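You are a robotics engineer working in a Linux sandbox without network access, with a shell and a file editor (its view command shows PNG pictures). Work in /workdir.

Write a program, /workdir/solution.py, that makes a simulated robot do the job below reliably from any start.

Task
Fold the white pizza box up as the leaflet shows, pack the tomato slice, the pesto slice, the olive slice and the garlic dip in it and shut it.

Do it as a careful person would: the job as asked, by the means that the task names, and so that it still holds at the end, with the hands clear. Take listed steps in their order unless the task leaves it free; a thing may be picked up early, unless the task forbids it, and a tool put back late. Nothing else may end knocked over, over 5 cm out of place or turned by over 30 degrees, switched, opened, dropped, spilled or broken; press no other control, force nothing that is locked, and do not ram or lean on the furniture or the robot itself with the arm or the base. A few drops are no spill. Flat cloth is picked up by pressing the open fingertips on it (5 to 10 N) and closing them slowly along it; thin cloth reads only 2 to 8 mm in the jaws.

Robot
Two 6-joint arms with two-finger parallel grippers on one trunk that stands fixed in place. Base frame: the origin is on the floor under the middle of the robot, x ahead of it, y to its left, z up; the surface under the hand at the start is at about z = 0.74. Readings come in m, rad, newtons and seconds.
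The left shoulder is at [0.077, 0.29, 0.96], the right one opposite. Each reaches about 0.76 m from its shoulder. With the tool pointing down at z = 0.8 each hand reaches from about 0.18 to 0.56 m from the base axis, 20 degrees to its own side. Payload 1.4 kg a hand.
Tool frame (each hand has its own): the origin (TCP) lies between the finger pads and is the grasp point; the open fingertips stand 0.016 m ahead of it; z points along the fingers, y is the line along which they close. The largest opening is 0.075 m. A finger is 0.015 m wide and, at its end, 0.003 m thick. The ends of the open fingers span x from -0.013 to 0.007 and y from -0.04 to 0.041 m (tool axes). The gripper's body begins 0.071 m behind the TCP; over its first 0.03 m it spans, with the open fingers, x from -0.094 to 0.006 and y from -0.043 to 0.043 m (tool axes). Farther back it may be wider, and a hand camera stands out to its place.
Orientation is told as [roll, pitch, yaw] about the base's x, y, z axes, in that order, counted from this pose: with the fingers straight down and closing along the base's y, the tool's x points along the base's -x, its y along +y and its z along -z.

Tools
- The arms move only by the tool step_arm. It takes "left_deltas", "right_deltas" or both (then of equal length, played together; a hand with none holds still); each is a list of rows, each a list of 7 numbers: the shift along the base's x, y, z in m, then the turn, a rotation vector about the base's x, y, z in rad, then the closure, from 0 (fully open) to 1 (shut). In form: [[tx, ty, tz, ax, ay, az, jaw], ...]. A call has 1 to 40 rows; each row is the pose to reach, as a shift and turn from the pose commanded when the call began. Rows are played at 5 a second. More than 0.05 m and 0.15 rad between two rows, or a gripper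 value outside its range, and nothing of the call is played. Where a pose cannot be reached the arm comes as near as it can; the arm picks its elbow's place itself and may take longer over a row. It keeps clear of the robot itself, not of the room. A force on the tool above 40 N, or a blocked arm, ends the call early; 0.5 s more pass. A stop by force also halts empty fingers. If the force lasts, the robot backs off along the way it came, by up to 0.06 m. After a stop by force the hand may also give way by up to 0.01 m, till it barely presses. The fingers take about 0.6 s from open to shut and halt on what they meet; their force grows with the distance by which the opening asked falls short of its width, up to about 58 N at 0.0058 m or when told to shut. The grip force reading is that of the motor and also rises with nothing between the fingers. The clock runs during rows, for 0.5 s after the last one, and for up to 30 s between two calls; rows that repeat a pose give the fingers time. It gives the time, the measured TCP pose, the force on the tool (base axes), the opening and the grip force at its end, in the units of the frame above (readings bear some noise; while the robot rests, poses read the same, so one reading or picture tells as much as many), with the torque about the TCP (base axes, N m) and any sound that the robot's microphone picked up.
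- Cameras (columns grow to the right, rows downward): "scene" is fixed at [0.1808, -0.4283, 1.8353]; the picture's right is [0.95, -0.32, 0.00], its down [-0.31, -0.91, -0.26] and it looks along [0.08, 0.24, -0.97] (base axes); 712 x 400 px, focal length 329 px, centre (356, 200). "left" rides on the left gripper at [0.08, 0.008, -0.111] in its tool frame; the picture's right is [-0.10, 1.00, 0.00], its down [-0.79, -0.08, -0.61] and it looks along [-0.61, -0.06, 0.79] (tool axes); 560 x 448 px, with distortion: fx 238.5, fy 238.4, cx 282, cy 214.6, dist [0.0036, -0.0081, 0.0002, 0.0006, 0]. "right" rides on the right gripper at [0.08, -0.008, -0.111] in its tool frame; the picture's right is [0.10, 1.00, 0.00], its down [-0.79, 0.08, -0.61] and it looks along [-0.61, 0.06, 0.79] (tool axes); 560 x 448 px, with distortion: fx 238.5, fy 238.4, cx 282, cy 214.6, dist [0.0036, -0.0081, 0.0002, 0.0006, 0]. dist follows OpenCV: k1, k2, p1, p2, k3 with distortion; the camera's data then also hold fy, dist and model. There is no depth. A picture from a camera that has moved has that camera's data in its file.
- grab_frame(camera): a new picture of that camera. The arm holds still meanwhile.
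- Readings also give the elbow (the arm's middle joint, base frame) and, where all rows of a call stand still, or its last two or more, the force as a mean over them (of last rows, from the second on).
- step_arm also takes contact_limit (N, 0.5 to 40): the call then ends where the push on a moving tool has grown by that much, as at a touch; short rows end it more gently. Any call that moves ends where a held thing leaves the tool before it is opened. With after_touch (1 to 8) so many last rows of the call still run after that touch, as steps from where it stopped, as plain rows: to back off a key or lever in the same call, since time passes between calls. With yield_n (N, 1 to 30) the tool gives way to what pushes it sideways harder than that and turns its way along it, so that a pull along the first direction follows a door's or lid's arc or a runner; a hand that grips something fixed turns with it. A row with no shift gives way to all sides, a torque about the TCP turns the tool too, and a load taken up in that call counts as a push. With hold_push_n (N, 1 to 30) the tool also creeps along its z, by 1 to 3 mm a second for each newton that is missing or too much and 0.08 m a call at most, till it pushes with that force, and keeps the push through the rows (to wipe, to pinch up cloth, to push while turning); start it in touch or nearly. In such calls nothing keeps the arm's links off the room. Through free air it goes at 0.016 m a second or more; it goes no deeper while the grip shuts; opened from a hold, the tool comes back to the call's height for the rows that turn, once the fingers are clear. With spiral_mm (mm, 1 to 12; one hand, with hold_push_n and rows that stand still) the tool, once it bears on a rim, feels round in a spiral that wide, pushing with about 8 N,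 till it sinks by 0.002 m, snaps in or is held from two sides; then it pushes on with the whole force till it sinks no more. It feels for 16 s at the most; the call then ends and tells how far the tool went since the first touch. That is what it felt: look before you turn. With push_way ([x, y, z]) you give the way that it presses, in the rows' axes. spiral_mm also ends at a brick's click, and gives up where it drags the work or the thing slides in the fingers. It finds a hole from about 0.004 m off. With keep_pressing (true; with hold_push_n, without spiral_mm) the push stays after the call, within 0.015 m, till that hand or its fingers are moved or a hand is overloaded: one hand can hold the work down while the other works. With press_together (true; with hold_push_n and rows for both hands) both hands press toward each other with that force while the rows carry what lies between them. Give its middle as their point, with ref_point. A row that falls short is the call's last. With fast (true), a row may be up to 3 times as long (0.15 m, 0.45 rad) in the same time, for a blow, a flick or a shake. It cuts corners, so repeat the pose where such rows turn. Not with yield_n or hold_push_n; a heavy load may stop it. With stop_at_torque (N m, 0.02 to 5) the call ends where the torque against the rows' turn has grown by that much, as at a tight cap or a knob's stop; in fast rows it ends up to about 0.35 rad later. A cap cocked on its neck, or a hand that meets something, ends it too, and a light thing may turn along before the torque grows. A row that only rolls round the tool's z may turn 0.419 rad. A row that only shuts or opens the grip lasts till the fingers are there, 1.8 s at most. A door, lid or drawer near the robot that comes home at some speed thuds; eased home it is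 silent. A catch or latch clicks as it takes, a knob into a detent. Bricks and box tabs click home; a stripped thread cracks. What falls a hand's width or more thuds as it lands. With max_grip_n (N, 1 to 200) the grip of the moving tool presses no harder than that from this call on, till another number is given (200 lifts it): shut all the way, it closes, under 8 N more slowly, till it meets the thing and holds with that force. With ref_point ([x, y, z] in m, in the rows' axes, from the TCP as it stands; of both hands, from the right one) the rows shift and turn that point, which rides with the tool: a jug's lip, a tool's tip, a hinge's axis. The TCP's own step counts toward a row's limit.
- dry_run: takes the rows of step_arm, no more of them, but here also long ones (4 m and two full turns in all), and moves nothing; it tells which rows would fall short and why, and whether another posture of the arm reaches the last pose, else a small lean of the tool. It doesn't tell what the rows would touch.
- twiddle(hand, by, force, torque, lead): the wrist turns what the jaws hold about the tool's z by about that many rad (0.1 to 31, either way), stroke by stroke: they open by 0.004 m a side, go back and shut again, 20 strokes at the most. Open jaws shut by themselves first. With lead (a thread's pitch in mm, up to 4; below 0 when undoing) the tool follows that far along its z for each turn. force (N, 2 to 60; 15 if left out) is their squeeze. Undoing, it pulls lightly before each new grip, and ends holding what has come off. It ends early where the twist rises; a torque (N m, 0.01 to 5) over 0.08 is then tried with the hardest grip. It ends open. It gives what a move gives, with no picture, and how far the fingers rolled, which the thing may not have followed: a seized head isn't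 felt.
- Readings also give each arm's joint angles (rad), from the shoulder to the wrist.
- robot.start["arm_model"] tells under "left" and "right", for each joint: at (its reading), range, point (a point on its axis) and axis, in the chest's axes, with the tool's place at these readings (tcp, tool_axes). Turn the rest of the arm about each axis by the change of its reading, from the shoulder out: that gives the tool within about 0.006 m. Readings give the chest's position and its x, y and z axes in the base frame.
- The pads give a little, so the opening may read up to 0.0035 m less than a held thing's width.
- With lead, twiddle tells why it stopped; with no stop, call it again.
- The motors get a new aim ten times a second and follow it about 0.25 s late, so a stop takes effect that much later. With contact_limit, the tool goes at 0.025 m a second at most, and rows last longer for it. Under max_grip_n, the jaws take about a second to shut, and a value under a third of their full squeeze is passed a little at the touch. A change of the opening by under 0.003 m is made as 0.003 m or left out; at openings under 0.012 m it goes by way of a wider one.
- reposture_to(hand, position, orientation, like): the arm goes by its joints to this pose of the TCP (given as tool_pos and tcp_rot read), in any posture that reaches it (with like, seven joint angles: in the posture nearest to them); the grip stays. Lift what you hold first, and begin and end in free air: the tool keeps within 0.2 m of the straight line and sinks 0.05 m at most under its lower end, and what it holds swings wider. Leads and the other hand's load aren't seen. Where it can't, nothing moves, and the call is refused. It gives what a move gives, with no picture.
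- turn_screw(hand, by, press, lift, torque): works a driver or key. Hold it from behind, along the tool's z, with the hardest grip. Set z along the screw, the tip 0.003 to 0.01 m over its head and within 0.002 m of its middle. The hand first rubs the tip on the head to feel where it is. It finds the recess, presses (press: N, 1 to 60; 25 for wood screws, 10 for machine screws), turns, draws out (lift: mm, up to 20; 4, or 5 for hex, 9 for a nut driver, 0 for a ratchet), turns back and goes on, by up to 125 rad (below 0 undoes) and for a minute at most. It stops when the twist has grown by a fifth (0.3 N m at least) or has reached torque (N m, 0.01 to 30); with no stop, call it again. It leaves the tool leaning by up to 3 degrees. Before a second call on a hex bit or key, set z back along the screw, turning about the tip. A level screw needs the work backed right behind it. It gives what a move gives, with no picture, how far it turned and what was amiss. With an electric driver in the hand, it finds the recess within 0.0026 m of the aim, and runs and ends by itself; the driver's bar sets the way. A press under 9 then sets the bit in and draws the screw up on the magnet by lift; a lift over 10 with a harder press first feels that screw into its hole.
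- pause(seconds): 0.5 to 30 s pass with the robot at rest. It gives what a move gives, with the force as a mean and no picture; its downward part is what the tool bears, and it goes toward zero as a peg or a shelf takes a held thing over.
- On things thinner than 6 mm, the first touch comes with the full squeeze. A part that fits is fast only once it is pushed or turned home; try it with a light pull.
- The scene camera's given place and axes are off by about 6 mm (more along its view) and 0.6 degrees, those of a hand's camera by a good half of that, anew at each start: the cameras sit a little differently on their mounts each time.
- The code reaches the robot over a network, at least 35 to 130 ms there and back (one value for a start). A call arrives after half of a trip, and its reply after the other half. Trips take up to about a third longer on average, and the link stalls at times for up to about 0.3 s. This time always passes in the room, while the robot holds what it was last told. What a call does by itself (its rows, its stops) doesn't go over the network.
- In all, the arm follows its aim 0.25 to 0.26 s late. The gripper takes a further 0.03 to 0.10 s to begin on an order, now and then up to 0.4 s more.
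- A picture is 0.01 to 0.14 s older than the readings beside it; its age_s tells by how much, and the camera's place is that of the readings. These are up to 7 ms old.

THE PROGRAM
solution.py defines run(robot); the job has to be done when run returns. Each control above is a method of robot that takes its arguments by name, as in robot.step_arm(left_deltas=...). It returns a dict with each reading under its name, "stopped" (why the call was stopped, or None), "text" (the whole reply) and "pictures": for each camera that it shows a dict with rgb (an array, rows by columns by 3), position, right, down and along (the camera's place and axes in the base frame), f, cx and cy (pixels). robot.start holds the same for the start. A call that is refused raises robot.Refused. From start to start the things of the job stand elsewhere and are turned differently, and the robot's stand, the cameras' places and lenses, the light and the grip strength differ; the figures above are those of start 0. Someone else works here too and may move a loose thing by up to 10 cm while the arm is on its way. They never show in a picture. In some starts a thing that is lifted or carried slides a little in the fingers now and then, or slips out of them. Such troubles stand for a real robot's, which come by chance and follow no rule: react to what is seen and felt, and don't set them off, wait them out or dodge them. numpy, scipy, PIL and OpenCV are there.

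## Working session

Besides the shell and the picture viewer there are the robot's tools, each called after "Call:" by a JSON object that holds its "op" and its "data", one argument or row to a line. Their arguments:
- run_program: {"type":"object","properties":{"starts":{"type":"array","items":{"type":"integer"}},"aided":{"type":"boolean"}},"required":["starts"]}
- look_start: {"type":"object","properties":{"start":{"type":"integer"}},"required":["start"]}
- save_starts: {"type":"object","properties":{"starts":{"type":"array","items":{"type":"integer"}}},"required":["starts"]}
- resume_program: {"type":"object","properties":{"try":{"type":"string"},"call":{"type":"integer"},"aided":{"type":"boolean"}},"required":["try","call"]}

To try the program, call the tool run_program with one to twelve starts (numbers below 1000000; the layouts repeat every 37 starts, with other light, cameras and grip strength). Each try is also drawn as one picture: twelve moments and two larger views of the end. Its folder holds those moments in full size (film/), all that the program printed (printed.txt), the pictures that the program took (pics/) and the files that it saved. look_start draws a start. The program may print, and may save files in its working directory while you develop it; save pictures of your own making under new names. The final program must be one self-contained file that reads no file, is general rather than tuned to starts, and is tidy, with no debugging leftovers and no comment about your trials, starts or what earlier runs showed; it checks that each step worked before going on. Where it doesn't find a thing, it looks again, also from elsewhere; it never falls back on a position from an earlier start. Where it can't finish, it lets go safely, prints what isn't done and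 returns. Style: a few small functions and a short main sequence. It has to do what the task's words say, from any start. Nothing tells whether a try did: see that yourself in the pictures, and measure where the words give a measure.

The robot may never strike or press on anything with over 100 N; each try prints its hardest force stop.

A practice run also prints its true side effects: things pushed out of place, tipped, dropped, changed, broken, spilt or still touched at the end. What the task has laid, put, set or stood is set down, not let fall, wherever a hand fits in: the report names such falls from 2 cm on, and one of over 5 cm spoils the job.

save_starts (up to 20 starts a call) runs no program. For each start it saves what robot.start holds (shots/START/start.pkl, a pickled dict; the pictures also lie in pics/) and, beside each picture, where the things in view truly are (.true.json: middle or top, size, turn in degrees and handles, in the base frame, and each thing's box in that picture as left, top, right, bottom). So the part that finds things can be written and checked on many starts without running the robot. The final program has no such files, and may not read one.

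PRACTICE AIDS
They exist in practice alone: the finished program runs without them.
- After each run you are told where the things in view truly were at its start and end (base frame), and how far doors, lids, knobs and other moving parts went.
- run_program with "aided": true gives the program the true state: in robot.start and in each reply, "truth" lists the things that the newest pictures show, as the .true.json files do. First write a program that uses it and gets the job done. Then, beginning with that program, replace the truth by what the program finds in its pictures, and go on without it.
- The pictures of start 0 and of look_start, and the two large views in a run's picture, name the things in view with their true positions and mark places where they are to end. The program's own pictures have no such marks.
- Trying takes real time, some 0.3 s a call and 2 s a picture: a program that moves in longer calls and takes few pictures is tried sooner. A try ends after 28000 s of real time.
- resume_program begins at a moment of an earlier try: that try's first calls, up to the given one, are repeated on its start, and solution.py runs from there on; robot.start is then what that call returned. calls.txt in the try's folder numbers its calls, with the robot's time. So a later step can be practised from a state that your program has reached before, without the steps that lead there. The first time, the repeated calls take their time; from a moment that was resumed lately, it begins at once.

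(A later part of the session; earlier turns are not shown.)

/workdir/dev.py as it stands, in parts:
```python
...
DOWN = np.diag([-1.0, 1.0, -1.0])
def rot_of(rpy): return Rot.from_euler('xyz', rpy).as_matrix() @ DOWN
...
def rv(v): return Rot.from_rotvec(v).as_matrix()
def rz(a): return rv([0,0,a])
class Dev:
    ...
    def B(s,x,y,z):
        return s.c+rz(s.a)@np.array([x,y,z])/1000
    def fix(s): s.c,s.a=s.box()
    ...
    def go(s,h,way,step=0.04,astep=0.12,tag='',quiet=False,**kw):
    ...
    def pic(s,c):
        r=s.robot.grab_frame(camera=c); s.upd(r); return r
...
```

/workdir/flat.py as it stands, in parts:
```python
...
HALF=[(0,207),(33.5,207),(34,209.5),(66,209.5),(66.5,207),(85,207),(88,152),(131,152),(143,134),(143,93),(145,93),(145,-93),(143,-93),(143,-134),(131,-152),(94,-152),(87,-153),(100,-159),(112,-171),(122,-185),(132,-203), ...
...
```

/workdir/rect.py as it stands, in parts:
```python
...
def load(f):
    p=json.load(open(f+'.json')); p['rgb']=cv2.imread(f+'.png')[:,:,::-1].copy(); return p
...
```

```bash
cd /workdir && ls && cat kin.py && cat dev.py
```

```text
base.py
cal1.py
cal2.py
cal3.py
cal4.py
dev.py
e1.py
e2.py
e3.py
flat.py
geo0.py
kin.py
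mont.py
mount.py
pics
rect.py
runs
shots
solution.py
start0
v
import numpy as np
from scipy.spatial.transform import Rotation as Rot
LO=np.array([-2.583,-1.536,0.035,-1.536,0.035,-2.059]); HI=np.array([3.019,2.059,3.054,1.536,3.107,2.059])
L1,L2,L3,L4,OFF,BEND=0.264,0.2522,0.074,0.1663,0.044,0.2403
def _r(ax,a):
    c,s=np.cos(a),np.sin(a)
    return np.array([[1,0,0],[0,c,-s],[0,s,c]]) if ax==0 else np.array([[c,0,s],[0,1,0],[-s,0,c]]) if ax==1 else np.array([[c,-s,0],[s,c,0],[0,0,1]])
def ik(h,p,R):
    """q in a frame without mirror: q0 azimuth (ccw), q1,q2,q3 pitch, q4 side tilt (0 centre), q5 roll"""
    base=np.array([0.06,0.3 if h=='left' else -0.3,0.96])
    W=p+R@np.array([-OFF,0,-L4])-base
    az=np.arctan2(W[1],W[0]); M=_r(2,-az)@R
    z=M[:,2]; pit=np.arctan2(z[0],z[2])%(2*np.pi); side=np.arcsin(np.clip(z[1],-1,1))
    N=(_r(1,pit)@_r(0,-side)).T@M; roll=np.arctan2(N[1,0],N[0,0])
    r=np.hypot(W[0],W[1])-0.02-L3*np.sin(pit); hh=W[2]-L3*np.cos(pit)
    D=np.hypot(r,hh); c=(D*D-L1*L1-L2*L2)/(2*L1*L2)
    e=np.arccos(np.clip(c,-1,1)); q1=np.arctan2(r,hh)-np.arctan2(L2*np.sin(e),L1+L2*np.cos(e))
    q2=e+BEND
    return np.array([az,q1,q2,pit-q1-q2,side,roll]), L1+L2-D
def margin(h,p,R):
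    q,slack=ik(h,p,R)
    return min(slack*10,1.536-abs(q[3]),1.536-abs(q[4]),2.059-abs(q[5]),2.059-q[1],3.054-q[2])
def fk(h,q):
    base=np.array([0.06,0.3 if h=='left' else -0.3,0.96]); A=_r(2,q[0])
    S=base+A@[0.02,0,0]; E=S+A@_r(1,q[1])@[0,0,L1]; J=E+A@_r(1,q[1]+q[2]-BEND)@[0,0,L2]
    P=A@_r(1,q[1]+q[2]+q[3]); W=J+P@[0,0,L3]; R=P@_r(0,-q[4])@_r(2,q[5])
    return W+R@[OFF,0,L4],R,(S,E,J,W,P)
import numpy as np, cv2, pickle, json
from scipy.spatial.transform import Rotation as Rot
np.set_printoptions(precision=4, suppress=True, linewidth=160)
DOWN = np.diag([-1.0, 1.0, -1.0])
def rot_of(rpy): return Rot.from_euler('xyz', rpy).as_matrix() @ DOWN
def rpy_of(R): return Rot.from_matrix(R @ DOWN.T).as_euler('xyz')
def rv(v): return Rot.from_rotvec(v).as_matrix()
def rz(a): return rv([0,0,a])
class Dev:
    def __init__(s, robot):
        s.robot=robot; s.last=robot.start
        s.cmd={h:[np.array(robot.start[h+'_tool_pos']),rot_of(robot.start[h+'_tcp_rot'])] for h in ('left','right')}
        s.jaw={h:1-min(1,robot.start[h+'_finger_gap']/0.075) for h in ('left','right')}
        s.T={}; s.upd(robot.start); s.log=[]
    def upd(s,r):
        s.last=r
        for t in r.get('truth') or []: s.T[t['name'].replace('white pizza box ','')]=t
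    def box(s):
        b=s.T['white pizza box']; return np.array([b['centre'][0],b['centre'][1],0.74]), np.radians(b['yaw']-180)
    def B(s,x,y,z):
        return s.c+rz(s.a)@np.array([x,y,z])/1000
    def fix(s): s.c,s.a=s.box()
    def rows(s,h,way,step=0.04,astep=0.12):
        p0,R0=s.cmd[h]; p,R,j=p0,R0,s.jaw[h]; rows=[]
        for w in way:
            p1,R1=np.array(w[0]),w[1]; j1=w[2] if len(w)>2 else j
            v=Rot.from_matrix(R1@R.T).as_rotvec()
            n=int(max(np.linalg.norm(p1-p)/step,np.linalg.norm(v)/astep))+1
            for i in range(1,n+1):
                rows.append([*map(float,p+(p1-p)*i/n-p0),*map(float,Rot.from_matrix(rv(v*i/n)@R@R0.T).as_rotvec()),float(j+(j1-j)*i/n)])
            p,R,j=p1,R1,j1
        return rows,(p,R,j)
    def go(s,h,way,step=0.04,astep=0.12,tag='',quiet=False,**kw):
        rows,(p,R,j)=s.rows(h,way,step,astep)
        for w in way:
            if margin(h,np.array(w[0]),w[1])<0.02: print('REACH',h,w[0],ik(h,np.array(w[0]),w[1]))
        r=s.robot.step_arm(**{h+'_deltas':rows},**kw); s.upd(r)
        s.cmd[h]=[p,R]; s.jaw[h]=j
        q=np.array(r[h+'_tool_pos'])
        extra=[l[:150] for l in r['text'].split('\n') if not l.startswith(('left_','right_','chest','time','stopped')) and 'allow a turn' not in l]
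        if not quiet or extra or r['stopped']: print(tag,h,'t',r['time'],'cmd',p,'err',((q-p)*1000).round(1),'rerr',np.degrees(Rot.from_matrix(rot_of(r[h+'_tcp_rot'])@R.T).as_rotvec()).round(1),'F',r[h+'_force'],(r['stopped'] or '')[:90],extra or '')
        if r['stopped'] or extra: s.cmd[h]=[q,rot_of(r[h+'_tcp_rot'])]
        return r
    def pic(s,c):
        r=s.robot.grab_frame(camera=c); s.upd(r); return r
    def angles(s):
        b=s.T['white pizza box']
        print('   box',b['centre'],b['yaw'],b['tilt'],{t['name'][16:]:t['now'] for t in s.last.get('truth') or [] if abs(t.get('now',0))>0.5})
```

```bash
cd /workdir && cat flat.py && cat e2.py && cat e3.py && cat rect.py && cat mont.py
```

```text
import numpy as np, cv2
from scipy.spatial.transform import Rotation as Rot
from scipy.ndimage import map_coordinates
HALF=[(0,207),(33.5,207),(34,209.5),(66,209.5),(66.5,207),(85,207),(88,152),(131,152),(143,134),(143,93),(145,93),(145,-93),(143,-93),(143,-134),(131,-152),(94,-152),(87,-153),(100,-159),(112,-171),(122,-185),(132,-203),(132,-310),(87,-327),(87,-333),(82,-333),(70,-378),(0,-378)]
def outline(half=HALF,step=4):
    P=np.array(half+[(-x,y) for x,y in half[::-1]],float); pts=[];nrm=[];ids=[]
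    polys=[P]+[np.array([(s-18.3,87.3),(s+18.3,87.3),(s+18.3,91.7),(s-18.3,91.7)],float) for s in (-50.4,50.4)]
    for k,P in enumerate(polys):
        for i in range(len(P)):
            a,b=P[i],P[(i+1)%len(P)]; L=np.linalg.norm(b-a)
            if L<(8 if k==0 else 3): continue
            t=(b-a)/L
            n=max(1,int((L-4)/step))
            for s in (np.arange(n)+.5)/n*(L-4)+2: pts.append([*(a+t*s),3]); nrm.append([-t[1],t[0],0]); ids.append(k*100+i)
    return np.array(pts)/1000,np.array(nrm),np.array(ids)
def cam_of(p): return np.array(p['position'],float),Rot.from_matrix(np.array([p['right'],p['down'],p['along']]).T).as_matrix()
def proj(p,C,R,P):
    d=(P-C)@R; z=np.maximum(d[...,2],1e-3); x=d[...,0]/z; y=d[...,1]/z
    if 'dist' in p:
        k1,k2,p1,p2,k3=p['dist']; r2=np.minimum(x*x+y*y,3); g=1+k1*r2+k2*r2*r2+k3*r2**3
        x,y=x*g+2*p1*x*y+p2*(r2+2*x*x), y*g+p1*(r2+2*y*y)+2*p2*x*y
    return np.stack([p['cx']+p['f']*x,p['cy']+p.get('fy',p['f'])*y],-1)
def fit(p,C,R,model,ranges=(30,20,12,8,5,3,3),sig=(0.012,0.06)):
    pts,nrm,ids=model
    im=cv2.GaussianBlur(p['rgb'].astype(np.float32),(0,0),0.8); B=im[...,2]; sat=(im[...,0]-im[...,2])/(im[...,0]+20)
    H,W=B.shape; C0,R0=C,R
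    for rg in ranges:
        uv=proj(p,C,R,pts); t=proj(p,C,R,pts+np.cross([0,0,1],nrm)*1e-3)-uv; n=np.stack([t[:,1],-t[:,0]],1); n/=np.linalg.norm(n,axis=1)[:,None]+1e-9
        n*=np.sign(np.sum(n*(proj(p,C,R,pts+nrm*1e-3)-uv),1))[:,None]
        ok=(uv[:,0]>3)&(uv[:,0]<W-4)&(uv[:,1]>3)&(uv[:,1]<H-4)&(((pts-C)@R)[:,2]>0.03)
        if rg>6: ok&=ids<100
        s=np.arange(-rg-4,rg+4.1,0.5); S=uv[:,None]+n[:,None]*s[None,:,None]
        b=map_coordinates(B,[S[...,1],S[...,0]],order=1,mode='nearest'); sa=map_coordinates(sat,[S[...,1],S[...,0]],order=1,mode='nearest')
        g=(b[:,6:-10]-b[:,10:-6]); g=g/(b[:,4:-12]+30)
        wood=np.maximum(sa[:,16:],sa[:,12:-4])-sa[:,2:-14]
        sc=g*(wood>0.12)*(1-0.3*np.abs(s[8:-8])/rg); k=np.argmax(sc,1); i=np.arange(len(k)); ok&=(sc[i,k]>0.1)&(k>0)&(k<sc.shape[1]-1)
        g=(b[:,6:-10]-b[:,10:-6]); k=np.clip(k,1,sc.shape[1]-2)
        for _ in range(2): k=np.clip(k+(g[i,k+1]>g[i,k])-1*(g[i,k-1]>g[i,k]),1,sc.shape[1]-2)
        off=s[8:-8][k]+0.5*np.clip(0.5*(g[i,k-1]-g[i,k+1])/(g[i,k-1]-2*g[i,k]+g[i,k+1]-1e-6),-1,1)
        tgt=(uv+n*off[:,None])[ok]; n=n[ok]; P=pts[ok]
        for it in range(5):
            u0=proj(p,C,R,P); r=np.sum((tgt-u0)*n,1); J=np.zeros((len(P),6))
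            for j in range(6):
                e=np.zeros(6); e[j]=1e-5; J[:,j]=np.sum((proj(p,C+e[:3],Rot.from_rotvec(e[3:]).as_matrix()@R,P)-u0)*n,1)/1e-5
            c=max(0.5,rg/(3+2*it)); w=1/(1+(r/c)**2)/c**2/4
            L=np.diag([sig[0]**-2]*3+[sig[1]**-2]*3); x0=np.r_[C0-C,Rot.from_matrix(R0@R.T).as_rotvec()]
            A=J.T@(J*w[:,None])+L; x=np.linalg.solve(A,J.T@(w*r)+L@x0)
            C=C+x[:3]; R=Rot.from_rotvec(x[3:]).as_matrix()@R
    return C,R,dict(r=r,ok=ok,tgt=tgt,A=A,n=n)
def run(robot):
    d=Dev(robot); d.fix()
    d.go('right',[(d.B(150,-60,90),rot_of([0,0,d.a]),1)])
    RL=rz(-1.0)@rot_of([0,-0.5,0])
    d.go('left',[(d.B(-20,50,60),RL,1)])
    d.go('left',[(d.B(-20,50,8),RL,1)],step=0.01)
    d.pic('right')
    Y=-60
    A=rz(d.a); now=lambda: d.T['left side']['now']
    g=28; jaw=1-(2*g-3)/75
    def pose(x,z,yaw,roll,f):
        R=A@rz(yaw)@rv([roll,0,0])@DOWN
        return (d.B(x,-50+f*g,z)-R@np.array([6,f*g,15.5])/1000,R,jaw)
    def st(tag,way,step=0.004):
        r=d.go('right',way,step=step,astep=0.06,quiet=True); print(tag,now(),r['right_force'],((np.array(r['right_tool_pos'])-way[-1][0])*1000).round(1),d.T['white pizza box']['centre'],d.T['white pizza box']['yaw'])
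    pre=22; y0=0.2
    st('above',[pose(152,25,y0,0.03,1)],0.03)
    st('down',[pose(152,-1,y0,0.0,1)],0.01)
    st('pre',[pose(145-pre,-1,y0,0.0,1)],0.008)
    st('lift',[pose(145-pre,7,y0,0.12,1)],0.003)
    d.pic('right')
    st('yaw',[pose(145-pre+y0*2*g*0.5,1,-y0,0.12,-1)],0.004)
    st('x',[pose(145-pre,2,-y0,0.12,-1)],0.004)
    d.pic('right')
    for a in (15,25,40,55):
        st(a,[pose(91.5+53.5*np.cos(np.radians(a))-pre*0.8,53.5*np.sin(np.radians(a))-5,-y0,0.12,-1)])
    d.pic('right')
    st('back',[pose(165,45,-y0,0.12,-1)],0.01)
    st('wait',[pose(165,45,-y0,0.12,-1)]*20,0.01)
def run(robot):
    d=Dev(robot); d.fix(); rng=np.random.default_rng(1); data=[]
    def park(h):
        d.go(h,[([0.22,0.42 if h=='left' else -0.5,0.98],rot_of([0,0,0.4 if h=='left' else -0.6]),0)],quiet=True)
    for h,o in (('right','left'),('left','right')):
        park(o); n=0
        while n<22:
            p=d.B(rng.uniform(-170,170),rng.uniform(-330,230),rng.uniform(50,200))
            base=np.array([0.06,0.3 if h=='left' else -0.3]); az=np.arctan2(*(p[:2]-base)[::-1])
            R=rz(az)@rv([rng.uniform(-.5,.5),rng.uniform(-0.7,0.2),0])@rz(rng.uniform(-1.8,1.8))@DOWN
            cam=p+R@[0.08,0,-0.111]; ax=R@[-0.25,0,0.97]; g=cam+ax*(0.74-cam[2])/ax[2]; gb=(g-d.c)@rz(d.a)
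            if margin(h,p,R)<0.1 or abs(gb[0])>0.13 or not -0.33<gb[1]<0.2 or cam[2]<0.86 or p[0]>0.52 or (p+R@[-0.044,0,-0.1])[0]<0.22 or cam[0]<0.2 or (p+R@[-0.096,0,-0.055])[2]<0.78: continue
            q0=ik(h,*d.cmd[h])[0]; q1=ik(h,p,R)[0]; way=[fk(h,q0+(q1-q0)*t)[:2] for t in np.linspace(0,1,9)[1:]]
            if min(w[0][2] for w in way)<0.78 or max(w[0][0] for w in way)>0.54 or len(d.rows(h,way)[0])>38: continue
            d.go(h,way+[(p,R)],quiet=True); r=d.pic(h); n+=1
            data.append((h,{k:v for k,v in r.items() if k!='text'}))
    park('left'); data.append(('scene',dict(d.pic('scene'))))
    pickle.dump((d.c,d.a,dict(robot.start),data),open('calib.pkl','wb'))
import json,cv2,numpy as np
def load(f):
    p=json.load(open(f+'.json')); p['rgb']=cv2.imread(f+'.png')[:,:,::-1].copy(); return p
def project(p,P):
    d=P-np.array(p['position']); z=d@np.array(p['along']); x=d@np.array(p['right'])/z; y=d@np.array(p['down'])/z
    if 'dist' in p:
        k1,k2,p1,p2,k3=p['dist']; r2=np.minimum(x*x+y*y,4); g=1+k1*r2+k2*r2*r2+k3*r2**3
        x,y=x*g+2*p1*x*y+p2*(r2+2*x*x), y*g+p1*(r2+2*y*y)+2*p2*x*y
    return np.stack([p['cx']+p['f']*x,p['cy']+p.get('fy',p['f'])*y],-1)
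def rect(p,c,yaw,z,xr,yr,res):
    X,Y=np.meshgrid(np.arange(xr[1],xr[0],-res),np.arange(yr[1],yr[0],-res),indexing='ij')
    P=np.stack([c[0]+X*np.cos(yaw)-Y*np.sin(yaw),c[1]+X*np.sin(yaw)+Y*np.cos(yaw),X*0+z],-1)
    uv=project(p,P).astype(np.float32)
    return cv2.remap(p['rgb'],uv[...,0],uv[...,1],cv2.INTER_CUBIC)
import sys,cv2,numpy as np
out=sys.argv[1]; cols=int(sys.argv[2]); sc=float(sys.argv[3]); fs=sys.argv[4:]
ims=[]
for f in fs:
    im=cv2.imread(f); im=cv2.resize(im,None,fx=sc,fy=sc,interpolation=cv2.INTER_CUBIC if sc>1 else cv2.INTER_AREA)
    cv2.putText(im,f.split('/')[-1],(3,14),0,0.5,(0,0,255),1); ims.append(im)
H=max(i.shape[0] for i in ims);W=max(i.shape[1] for i in ims)
rows=(len(ims)+cols-1)//cols
M=np.zeros((rows*H,cols*W,3),np.uint8)
for k,i in enumerate(ims): M[k//cols*H:k//cols*H+i.shape[0],k%cols*W:k%cols*W+i.shape[1]]=i
cv2.imwrite(out,M)
```

View /workdir/start0/pics/000_scene.png

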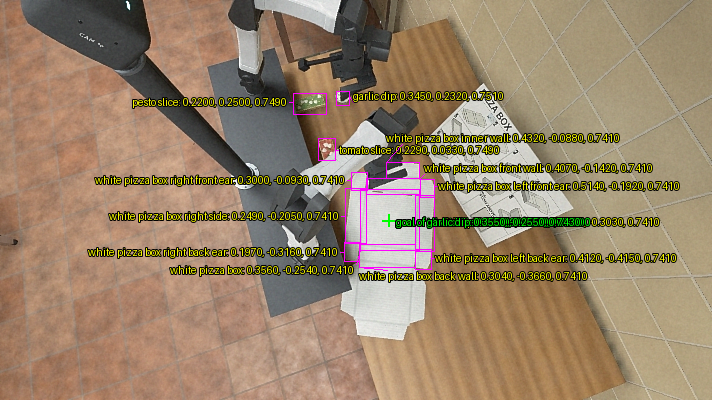

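```bash
cd /workdir && cat > e4.py <<'EOF'
def run(robot):
    d=Dev(robot); d.fix(); A=rz(d.a)
    RR=rz(0.6)@rot_of([0,-0.35,0])
    d.go('right',[(d.B(0,40,80),RR,1)])
    d.go('right',[(d.B(0,40,8),RR,1)],step=0.01)
    R=A@rv([-0.6,0,0])@DOWN
    def pose(y,z): return (d.B(0,y,z)-R@np.array([0,0,15.5])/1000,R,1)
    def st(tag,way,step=0.004):
        r=d.go('left',way,step=step,astep=0.1,quiet=True)
        print(tag,[d.T[k]['now'] for k in ('front wall','wall top','inner wall')],r['left_force'],((np.array(r['left_tool_pos'])-way[-1][0])*1000).round(1),d.T['white pizza box']['centre'],d.T['white pizza box']['yaw'])
    st('above',[pose(222,40)],0.03); d.pic('scene')
    st('down',[pose(222,-3)],0.01)
    st('pre',[pose(207-20,-2)],0.008)
    for a in (5,10,15,20,25,30,35,40,50,60):
        r=110-a*0.12-20
        st(a,[pose(96.5+r*np.cos(np.radians(a)),r*np.sin(np.radians(a)))],0.01)
        if a in (10,30): d.pic('left')
    st('back',[pose(230,120)],0.02)
    for i in range(3): st('wait',[pose(230,120)]*20,0.01)
EOF
cat kin.py dev.py e4.py > solution.py
```

```text
(no output)
```

Call:
{"op": "run_program", "data": {
  "starts": [3],
  "aided": true
}}

```text
start 3: the program ran to its end; ended at 34 s after 22 calls; force stops 0; side effects: slice box is still touched; picture: runs/013_start3/film.png
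truly, at the start (base frame, m): white pizza box middle [0.371, -0.167, 0.741], turned 173.0 degrees; tomato slice middle [0.384, 0.117, 0.749], turned 44.0 degrees; white pizza box inside top [0.371, -0.169, 0.743], turned 173.0 degrees; pesto slice middle [0.499, 0.233, 0.749], turned 179.0 degrees; olive slice middle [0.355, 0.332, 0.749], turned -27.0 degrees; garlic dip middle [0.623, 0.24, 0.751], turned -133.0 degrees; white pizza box right front ear middle [0.268, -0.032, 0.741], turned to -0.0 degrees (shut 90.0, open 0.0); white pizza box right side middle [0.254, -0.153, 0.741], turned to -0.0 degrees (shut 90.0, open 0.0); white pizza box front wall middle [0.386, -0.045, 0.741], turned to -0.0 degrees (shut 90.0, open 0.0); white pizza box wall top middle [0.389, -0.015, 0.741], turned to -0.0 degrees (shut 90.0, open 0.0); white pizza box inner wall middle [0.393, 0.014, 0.741], turned to -0.0 degrees (shut 90.0, open 0.0); white pizza box right back ear middle [0.24, -0.275, 0.741], turned to 0.0 degrees (shut 90.0, open 0.0); white pizza box left front ear middle [0.503, -0.06, 0.741], turned to -0.0 degrees (shut 90.0, open 0.0); white pizza box back wall middle [0.357, -0.29, 0.741], turned to -0.0 degrees (shut 90.0, open 0.0); white pizza box left side middle [0.489, -0.181, 0.741], turned to 0.0 degrees (shut 90.0, open 0.0); white pizza box left back ear middle [0.474, -0.303, 0.741], turned to 0.0 degrees (shut 90.0, open 0.0)
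truly, at the end (base frame, m): white pizza box middle [0.372, -0.167, 0.741], turned 173.0 degrees; tomato slice middle [0.379, 0.093, 0.749], turned 52.0 degrees; white pizza box inside top [0.371, -0.169, 0.743], turned 173.0 degrees; pesto slice middle [0.499, 0.233, 0.749], turned 179.0 degrees; olive slice middle [0.355, 0.332, 0.749], turned -27.0 degrees; white pizza box front wall middle [0.386, -0.045, 0.741], turned to 0.0 degrees (shut 90.0, open 0.0); white pizza box wall top middle [0.39, -0.015, 0.742], turned to -0.0 degrees (shut 90.0, open 0.0); white pizza box right side middle [0.254, -0.153, 0.742], turned to 0.0 degrees (shut 90.0, open 0.0); white pizza box left side middle [0.489, -0.181, 0.741], turned to 0.0 degrees (shut 90.0, open 0.0); white pizza box inner wall middle [0.393, 0.014, 0.742], turned to -0.0 degrees (shut 90.0, open 0.0); white pizza box right front ear middle [0.269, -0.031, 0.742], turned to 0.0 degrees (shut 90.0, open 0.0); white pizza box left front ear middle [0.503, -0.059, 0.742], turned to 0.0 degrees (shut 90.0, open 0.0); white pizza box back wall middle [0.357, -0.289, 0.741], turned to 0.0 degrees (shut 90.0, open 0.0); white pizza box right back ear middle [0.24, -0.275, 0.742], turned to 0.0 degrees (shut 90.0, open 0.0); white pizza box left back ear middle [0.474, -0.303, 0.742], turned to 0.0 degrees (shut 90.0, open 0.0); white pizza box lid middle [0.343, -0.407, 0.741], turned to -0.0 degrees (shut 90.0, open 0.0)
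truly, parts that move: white pizza box right front ear turns from 90 (shut) to 0 (open) degrees: -0 at the start, -0 to -0 on the way, 0 at the end; white pizza box right side turns from 90 (shut) to 0 (open) degrees: -0 at the start, -0 to -0 on the way, 0 at the end; white pizza box front wall turns from 90 (shut) to 0 (open) degrees: -0 at the start, -0 to -0 on the way, 0 at the end; white pizza box wall top turns from 90 (shut) to 0 (open) degrees: -0 at the start, -0 to -0 on the way, -0 at the end; white pizza box inner wall turns from 90 (shut) to 0 (open) degrees: -0 at the start, -0 to -0 on the way, -0 at the end; white pizza box right back ear turns from 90 (shut) to 0 (open) degrees: 0 at the start, 0 to 0 on the way, 0 at the end; white pizza box left front ear turns from 90 (shut) to 0 (open) degrees: -0 at the start, -0 to -0 on the way, 0 at the end; white pizza box back wall turns from 90 (shut) to 0 (open) degrees: -0 at the start, -0 to -0 on the way, 0 at the end
 right t 1.8 cmd [ 0.3759 -0.1273  0.82  ] err [ 1.9 -1.4  1.5] rerr [ 0.  -0.  -0.2] F [-1.1, 0.6, 0.4]  
 right t 4.0 cmd [ 0.3759 -0.1273  0.748 ] err [-2.5 -2.1  6.4] rerr [-0.6  1.  -0. ] F [-8.0, -5.0, 31.9]  
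above [0.0, -0.0, -0.0] [-2.4, 0.0, 0.7] [-0.9  2.6  1.7] [0.371, -0.167, 0.741] 173.0
down [0.0, -0.0, -0.0] [-2.0, 2.2, 9.4] [-5.  -5.   9.5] [0.371, -0.167, 0.741] 173.0
pre [0.0, -0.0, -0.0] [0.6, 0.7, 2.1] [-0.3 -2.   2.8] [0.371, -0.167, 0.741] 173.0
5 [0.0, -0.0, -0.0] [-0.7, 0.4, -0.8] [-0.3 -0.7 -0.8] [0.371, -0.167, 0.741] 173.0
10 [0.0, -0.0, -0.0] [2.8, -1.2, -1.8] [-0.1 -0.6 -0. ] [0.371, -0.167, 0.741] 173.0
15 [0.0, -0.0, -0.0] [-0.4, 0.3, -1.0] [-0.3 -0.8 -1.2] [0.371, -0.167, 0.741] 173.0
20 [0.0, -0.0, -0.0] [0.8, -0.1, -1.5] [-0.4 -1.  -1.3] [0.371, -0.167, 0.741] 173.0
25 [0.0, -0.0, -0.0] [1.5, -0.1, -0.9] [-0.  -0.7 -0.7] [0.371, -0.167, 0.741] 173.0
30 [0.0, -0.0, -0.0] [-1.7, 0.6, 0.5] [-0.1  0.4 -1.4] [0.371, -0.167, 0.741] 173.0
35 [0.0, -0.0, -0.0] [-0.5, -0.6, -0.8] [-0.4 -0.1 -1. ] [0.371, -0.167, 0.741] 173.0
40 [0.0, -0.0, -0.0] [-0.5, -0.4, -1.0] [-1.1 -1.4 -0.6] [0.371, -0.167, 0.741] 173.0
50 [0.0, -0.0, -0.0] [0.7, -0.8, 0.2] [-0.6 -0.5 -1.4] [0.371, -0.167, 0.741] 173.0
60 [0.0, -0.0, -0.0] [0.4, 0.4, -1.8] [-1.2 -1.   0.2] [0.371, -0.167, 0.741] 173.0
back [0.0, -0.0, -0.0] [0.6, -0.9, -0.4] [ 0.9 -0.6 -0.4] [0.371, -0.167, 0.741] 173.0
wait [0.0, -0.0, -0.0] [0.3, -0.6, -0.5] [ 0.9 -0.5 -0.4] [0.372, -0.167, 0.741] 173.0
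wait [0.0, -0.0, -0.0] [1.3, -0.9, -0.3] [ 0.9 -0.5 -0.3] [0.372, -0.167, 0.741] 173.0
wait [0.0, -0.0, -0.0] [0.2, -0.3, -0.9] [ 0.9 -0.5 -0.2] [0.372, -0.167, 0.741] 173.0
```

```bash
cd /workdir && cat > lay.py <<'EOF'
import pickle,json,numpy as np,glob,cv2,sys
from flat import HALF
ims=[]
for n in range(20):
    T={}
    for f in glob.glob(f'shots/{n}/pics/*.true.json'):
        j=json.load(open(f)); j=j if isinstance(j,list) else j.get('things',j)
        for t in j: T[t['name']]=t
    im=np.full((400,330,3),255,np.uint8)
    P=lambda x,y:(int(x*400),int(200-y*300*1.0)) 
    P=lambda x,y:(int(x*300+20),int(160-y*300))
    b=T.get('white pizza box')
    if b:
        a=np.radians(b['yaw']-180); R=np.array([[np.cos(a),-np.sin(a)],[np.sin(a),np.cos(a)]])
        O=np.array(HALF+[(-x,y) for x,y in HALF[::-1]])/1000@R.T+b['centre'][:2]
        cv2.polylines(im,[np.array([P(*p) for p in O])],True,(0,0,0))
    for k,c in (('tomato slice',(0,0,255)),('pesto slice',(0,160,0)),('olive slice',(0,180,200)),('garlic dip',(200,0,0))):
        if k in T:
            t=T[k]; a=np.radians(t['yaw']); R=np.array([[np.cos(a),-np.sin(a)],[np.sin(a),np.cos(a)]]); s=np.array(t['size'][:2])/2
            O=np.array([[1,1],[1,-1],[-1,-1],[-1,1]])*s@R.T+t['centre'][:2]
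            cv2.polylines(im,[np.array([P(*p) for p in O])],True,c)
    for y in (-.3,.3): cv2.circle(im,P(0.06,y),3,(0,0,0),-1); cv2.circle(im,P(0.06,y),147,(200,200,200),1)
    cv2.putText(im,str(n),(3,14),0,0.5,(0,0,255),1); ims.append(im[:,:280])
    print(n,b and (b['centre'],b['yaw']),[k for k in T if 'box' not in k])
M=np.vstack([np.hstack(ims[i*7:i*7+7]+[ims[0]*0]*(7-len(ims[i*7:i*7+7]))) for i in range(3)]); cv2.imwrite('v/lay.png',M)
EOF
python3 lay.py
```

```text
0 ([0.356, -0.254, 0.741], 155.0) ['tomato slice', 'pesto slice', 'olive slice', 'garlic dip']
1 ([0.375, -0.07, 0.741], 166.0) ['tomato slice', 'pesto slice', 'olive slice', 'garlic dip']
2 ([0.484, -0.202, 0.741], -170.0) ['tomato slice', 'pesto slice', 'olive slice', 'garlic dip']
3 ([0.371, -0.167, 0.741], 173.0) ['tomato slice', 'pesto slice', 'olive slice', 'garlic dip']
4 ([0.393, -0.185, 0.741], -149.0) ['tomato slice', 'pesto slice', 'olive slice', 'garlic dip']
5 ([0.479, -0.048, 0.741], 172.0) ['tomato slice', 'pesto slice', 'olive slice', 'garlic dip']
6 ([0.388, -0.128, 0.741], -154.0) ['tomato slice', 'pesto slice', 'olive slice', 'garlic dip']
7 ([0.476, -0.342, 0.741], 174.0) ['tomato slice', 'pesto slice', 'olive slice', 'garlic dip']
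8 ([0.399, -0.154, 0.741], -171.0) ['tomato slice', 'pesto slice', 'olive slice', 'garlic dip']
9 ([0.445, -0.194, 0.741], 156.0) ['tomato slice', 'pesto slice', 'olive slice', 'garlic dip']
10 ([0.449, -0.251, 0.741], 169.0) ['tomato slice', 'pesto slice', 'olive slice', 'garlic dip']
11 ([0.489, -0.209, 0.741], -178.0) ['tomato slice', 'pesto slice', 'olive slice', 'garlic dip']
12 ([0.491, -0.165, 0.741], 173.0) ['tomato slice', 'pesto slice', 'olive slice', 'garlic dip']
13 ([0.474, -0.077, 0.741], 159.0) ['tomato slice', 'pesto slice', 'olive slice', 'garlic dip']
14 ([0.434, -0.385, 0.741], 175.0) ['tomato slice', 'pesto slice', 'olive slice', 'garlic dip']
15 ([0.393, -0.274, 0.741], -162.0) ['tomato slice', 'pesto slice', 'olive slice', 'garlic dip']
16 ([0.389, -0.138, 0.741], 172.0) ['tomato slice', 'pesto slice', 'olive slice', 'garlic dip']
17 ([0.411, -0.225, 0.741], -155.0) ['tomato slice', 'pesto slice', 'olive slice', 'garlic dip']
18 ([0.377, -0.317, 0.741], -161.0) ['tomato slice', 'pesto slice', 'olive slice', 'garlic dip']
19 ([0.459, -0.08, 0.741], 156.0) ['tomato slice', 'pesto slice', 'olive slice', 'garlic dip']
```

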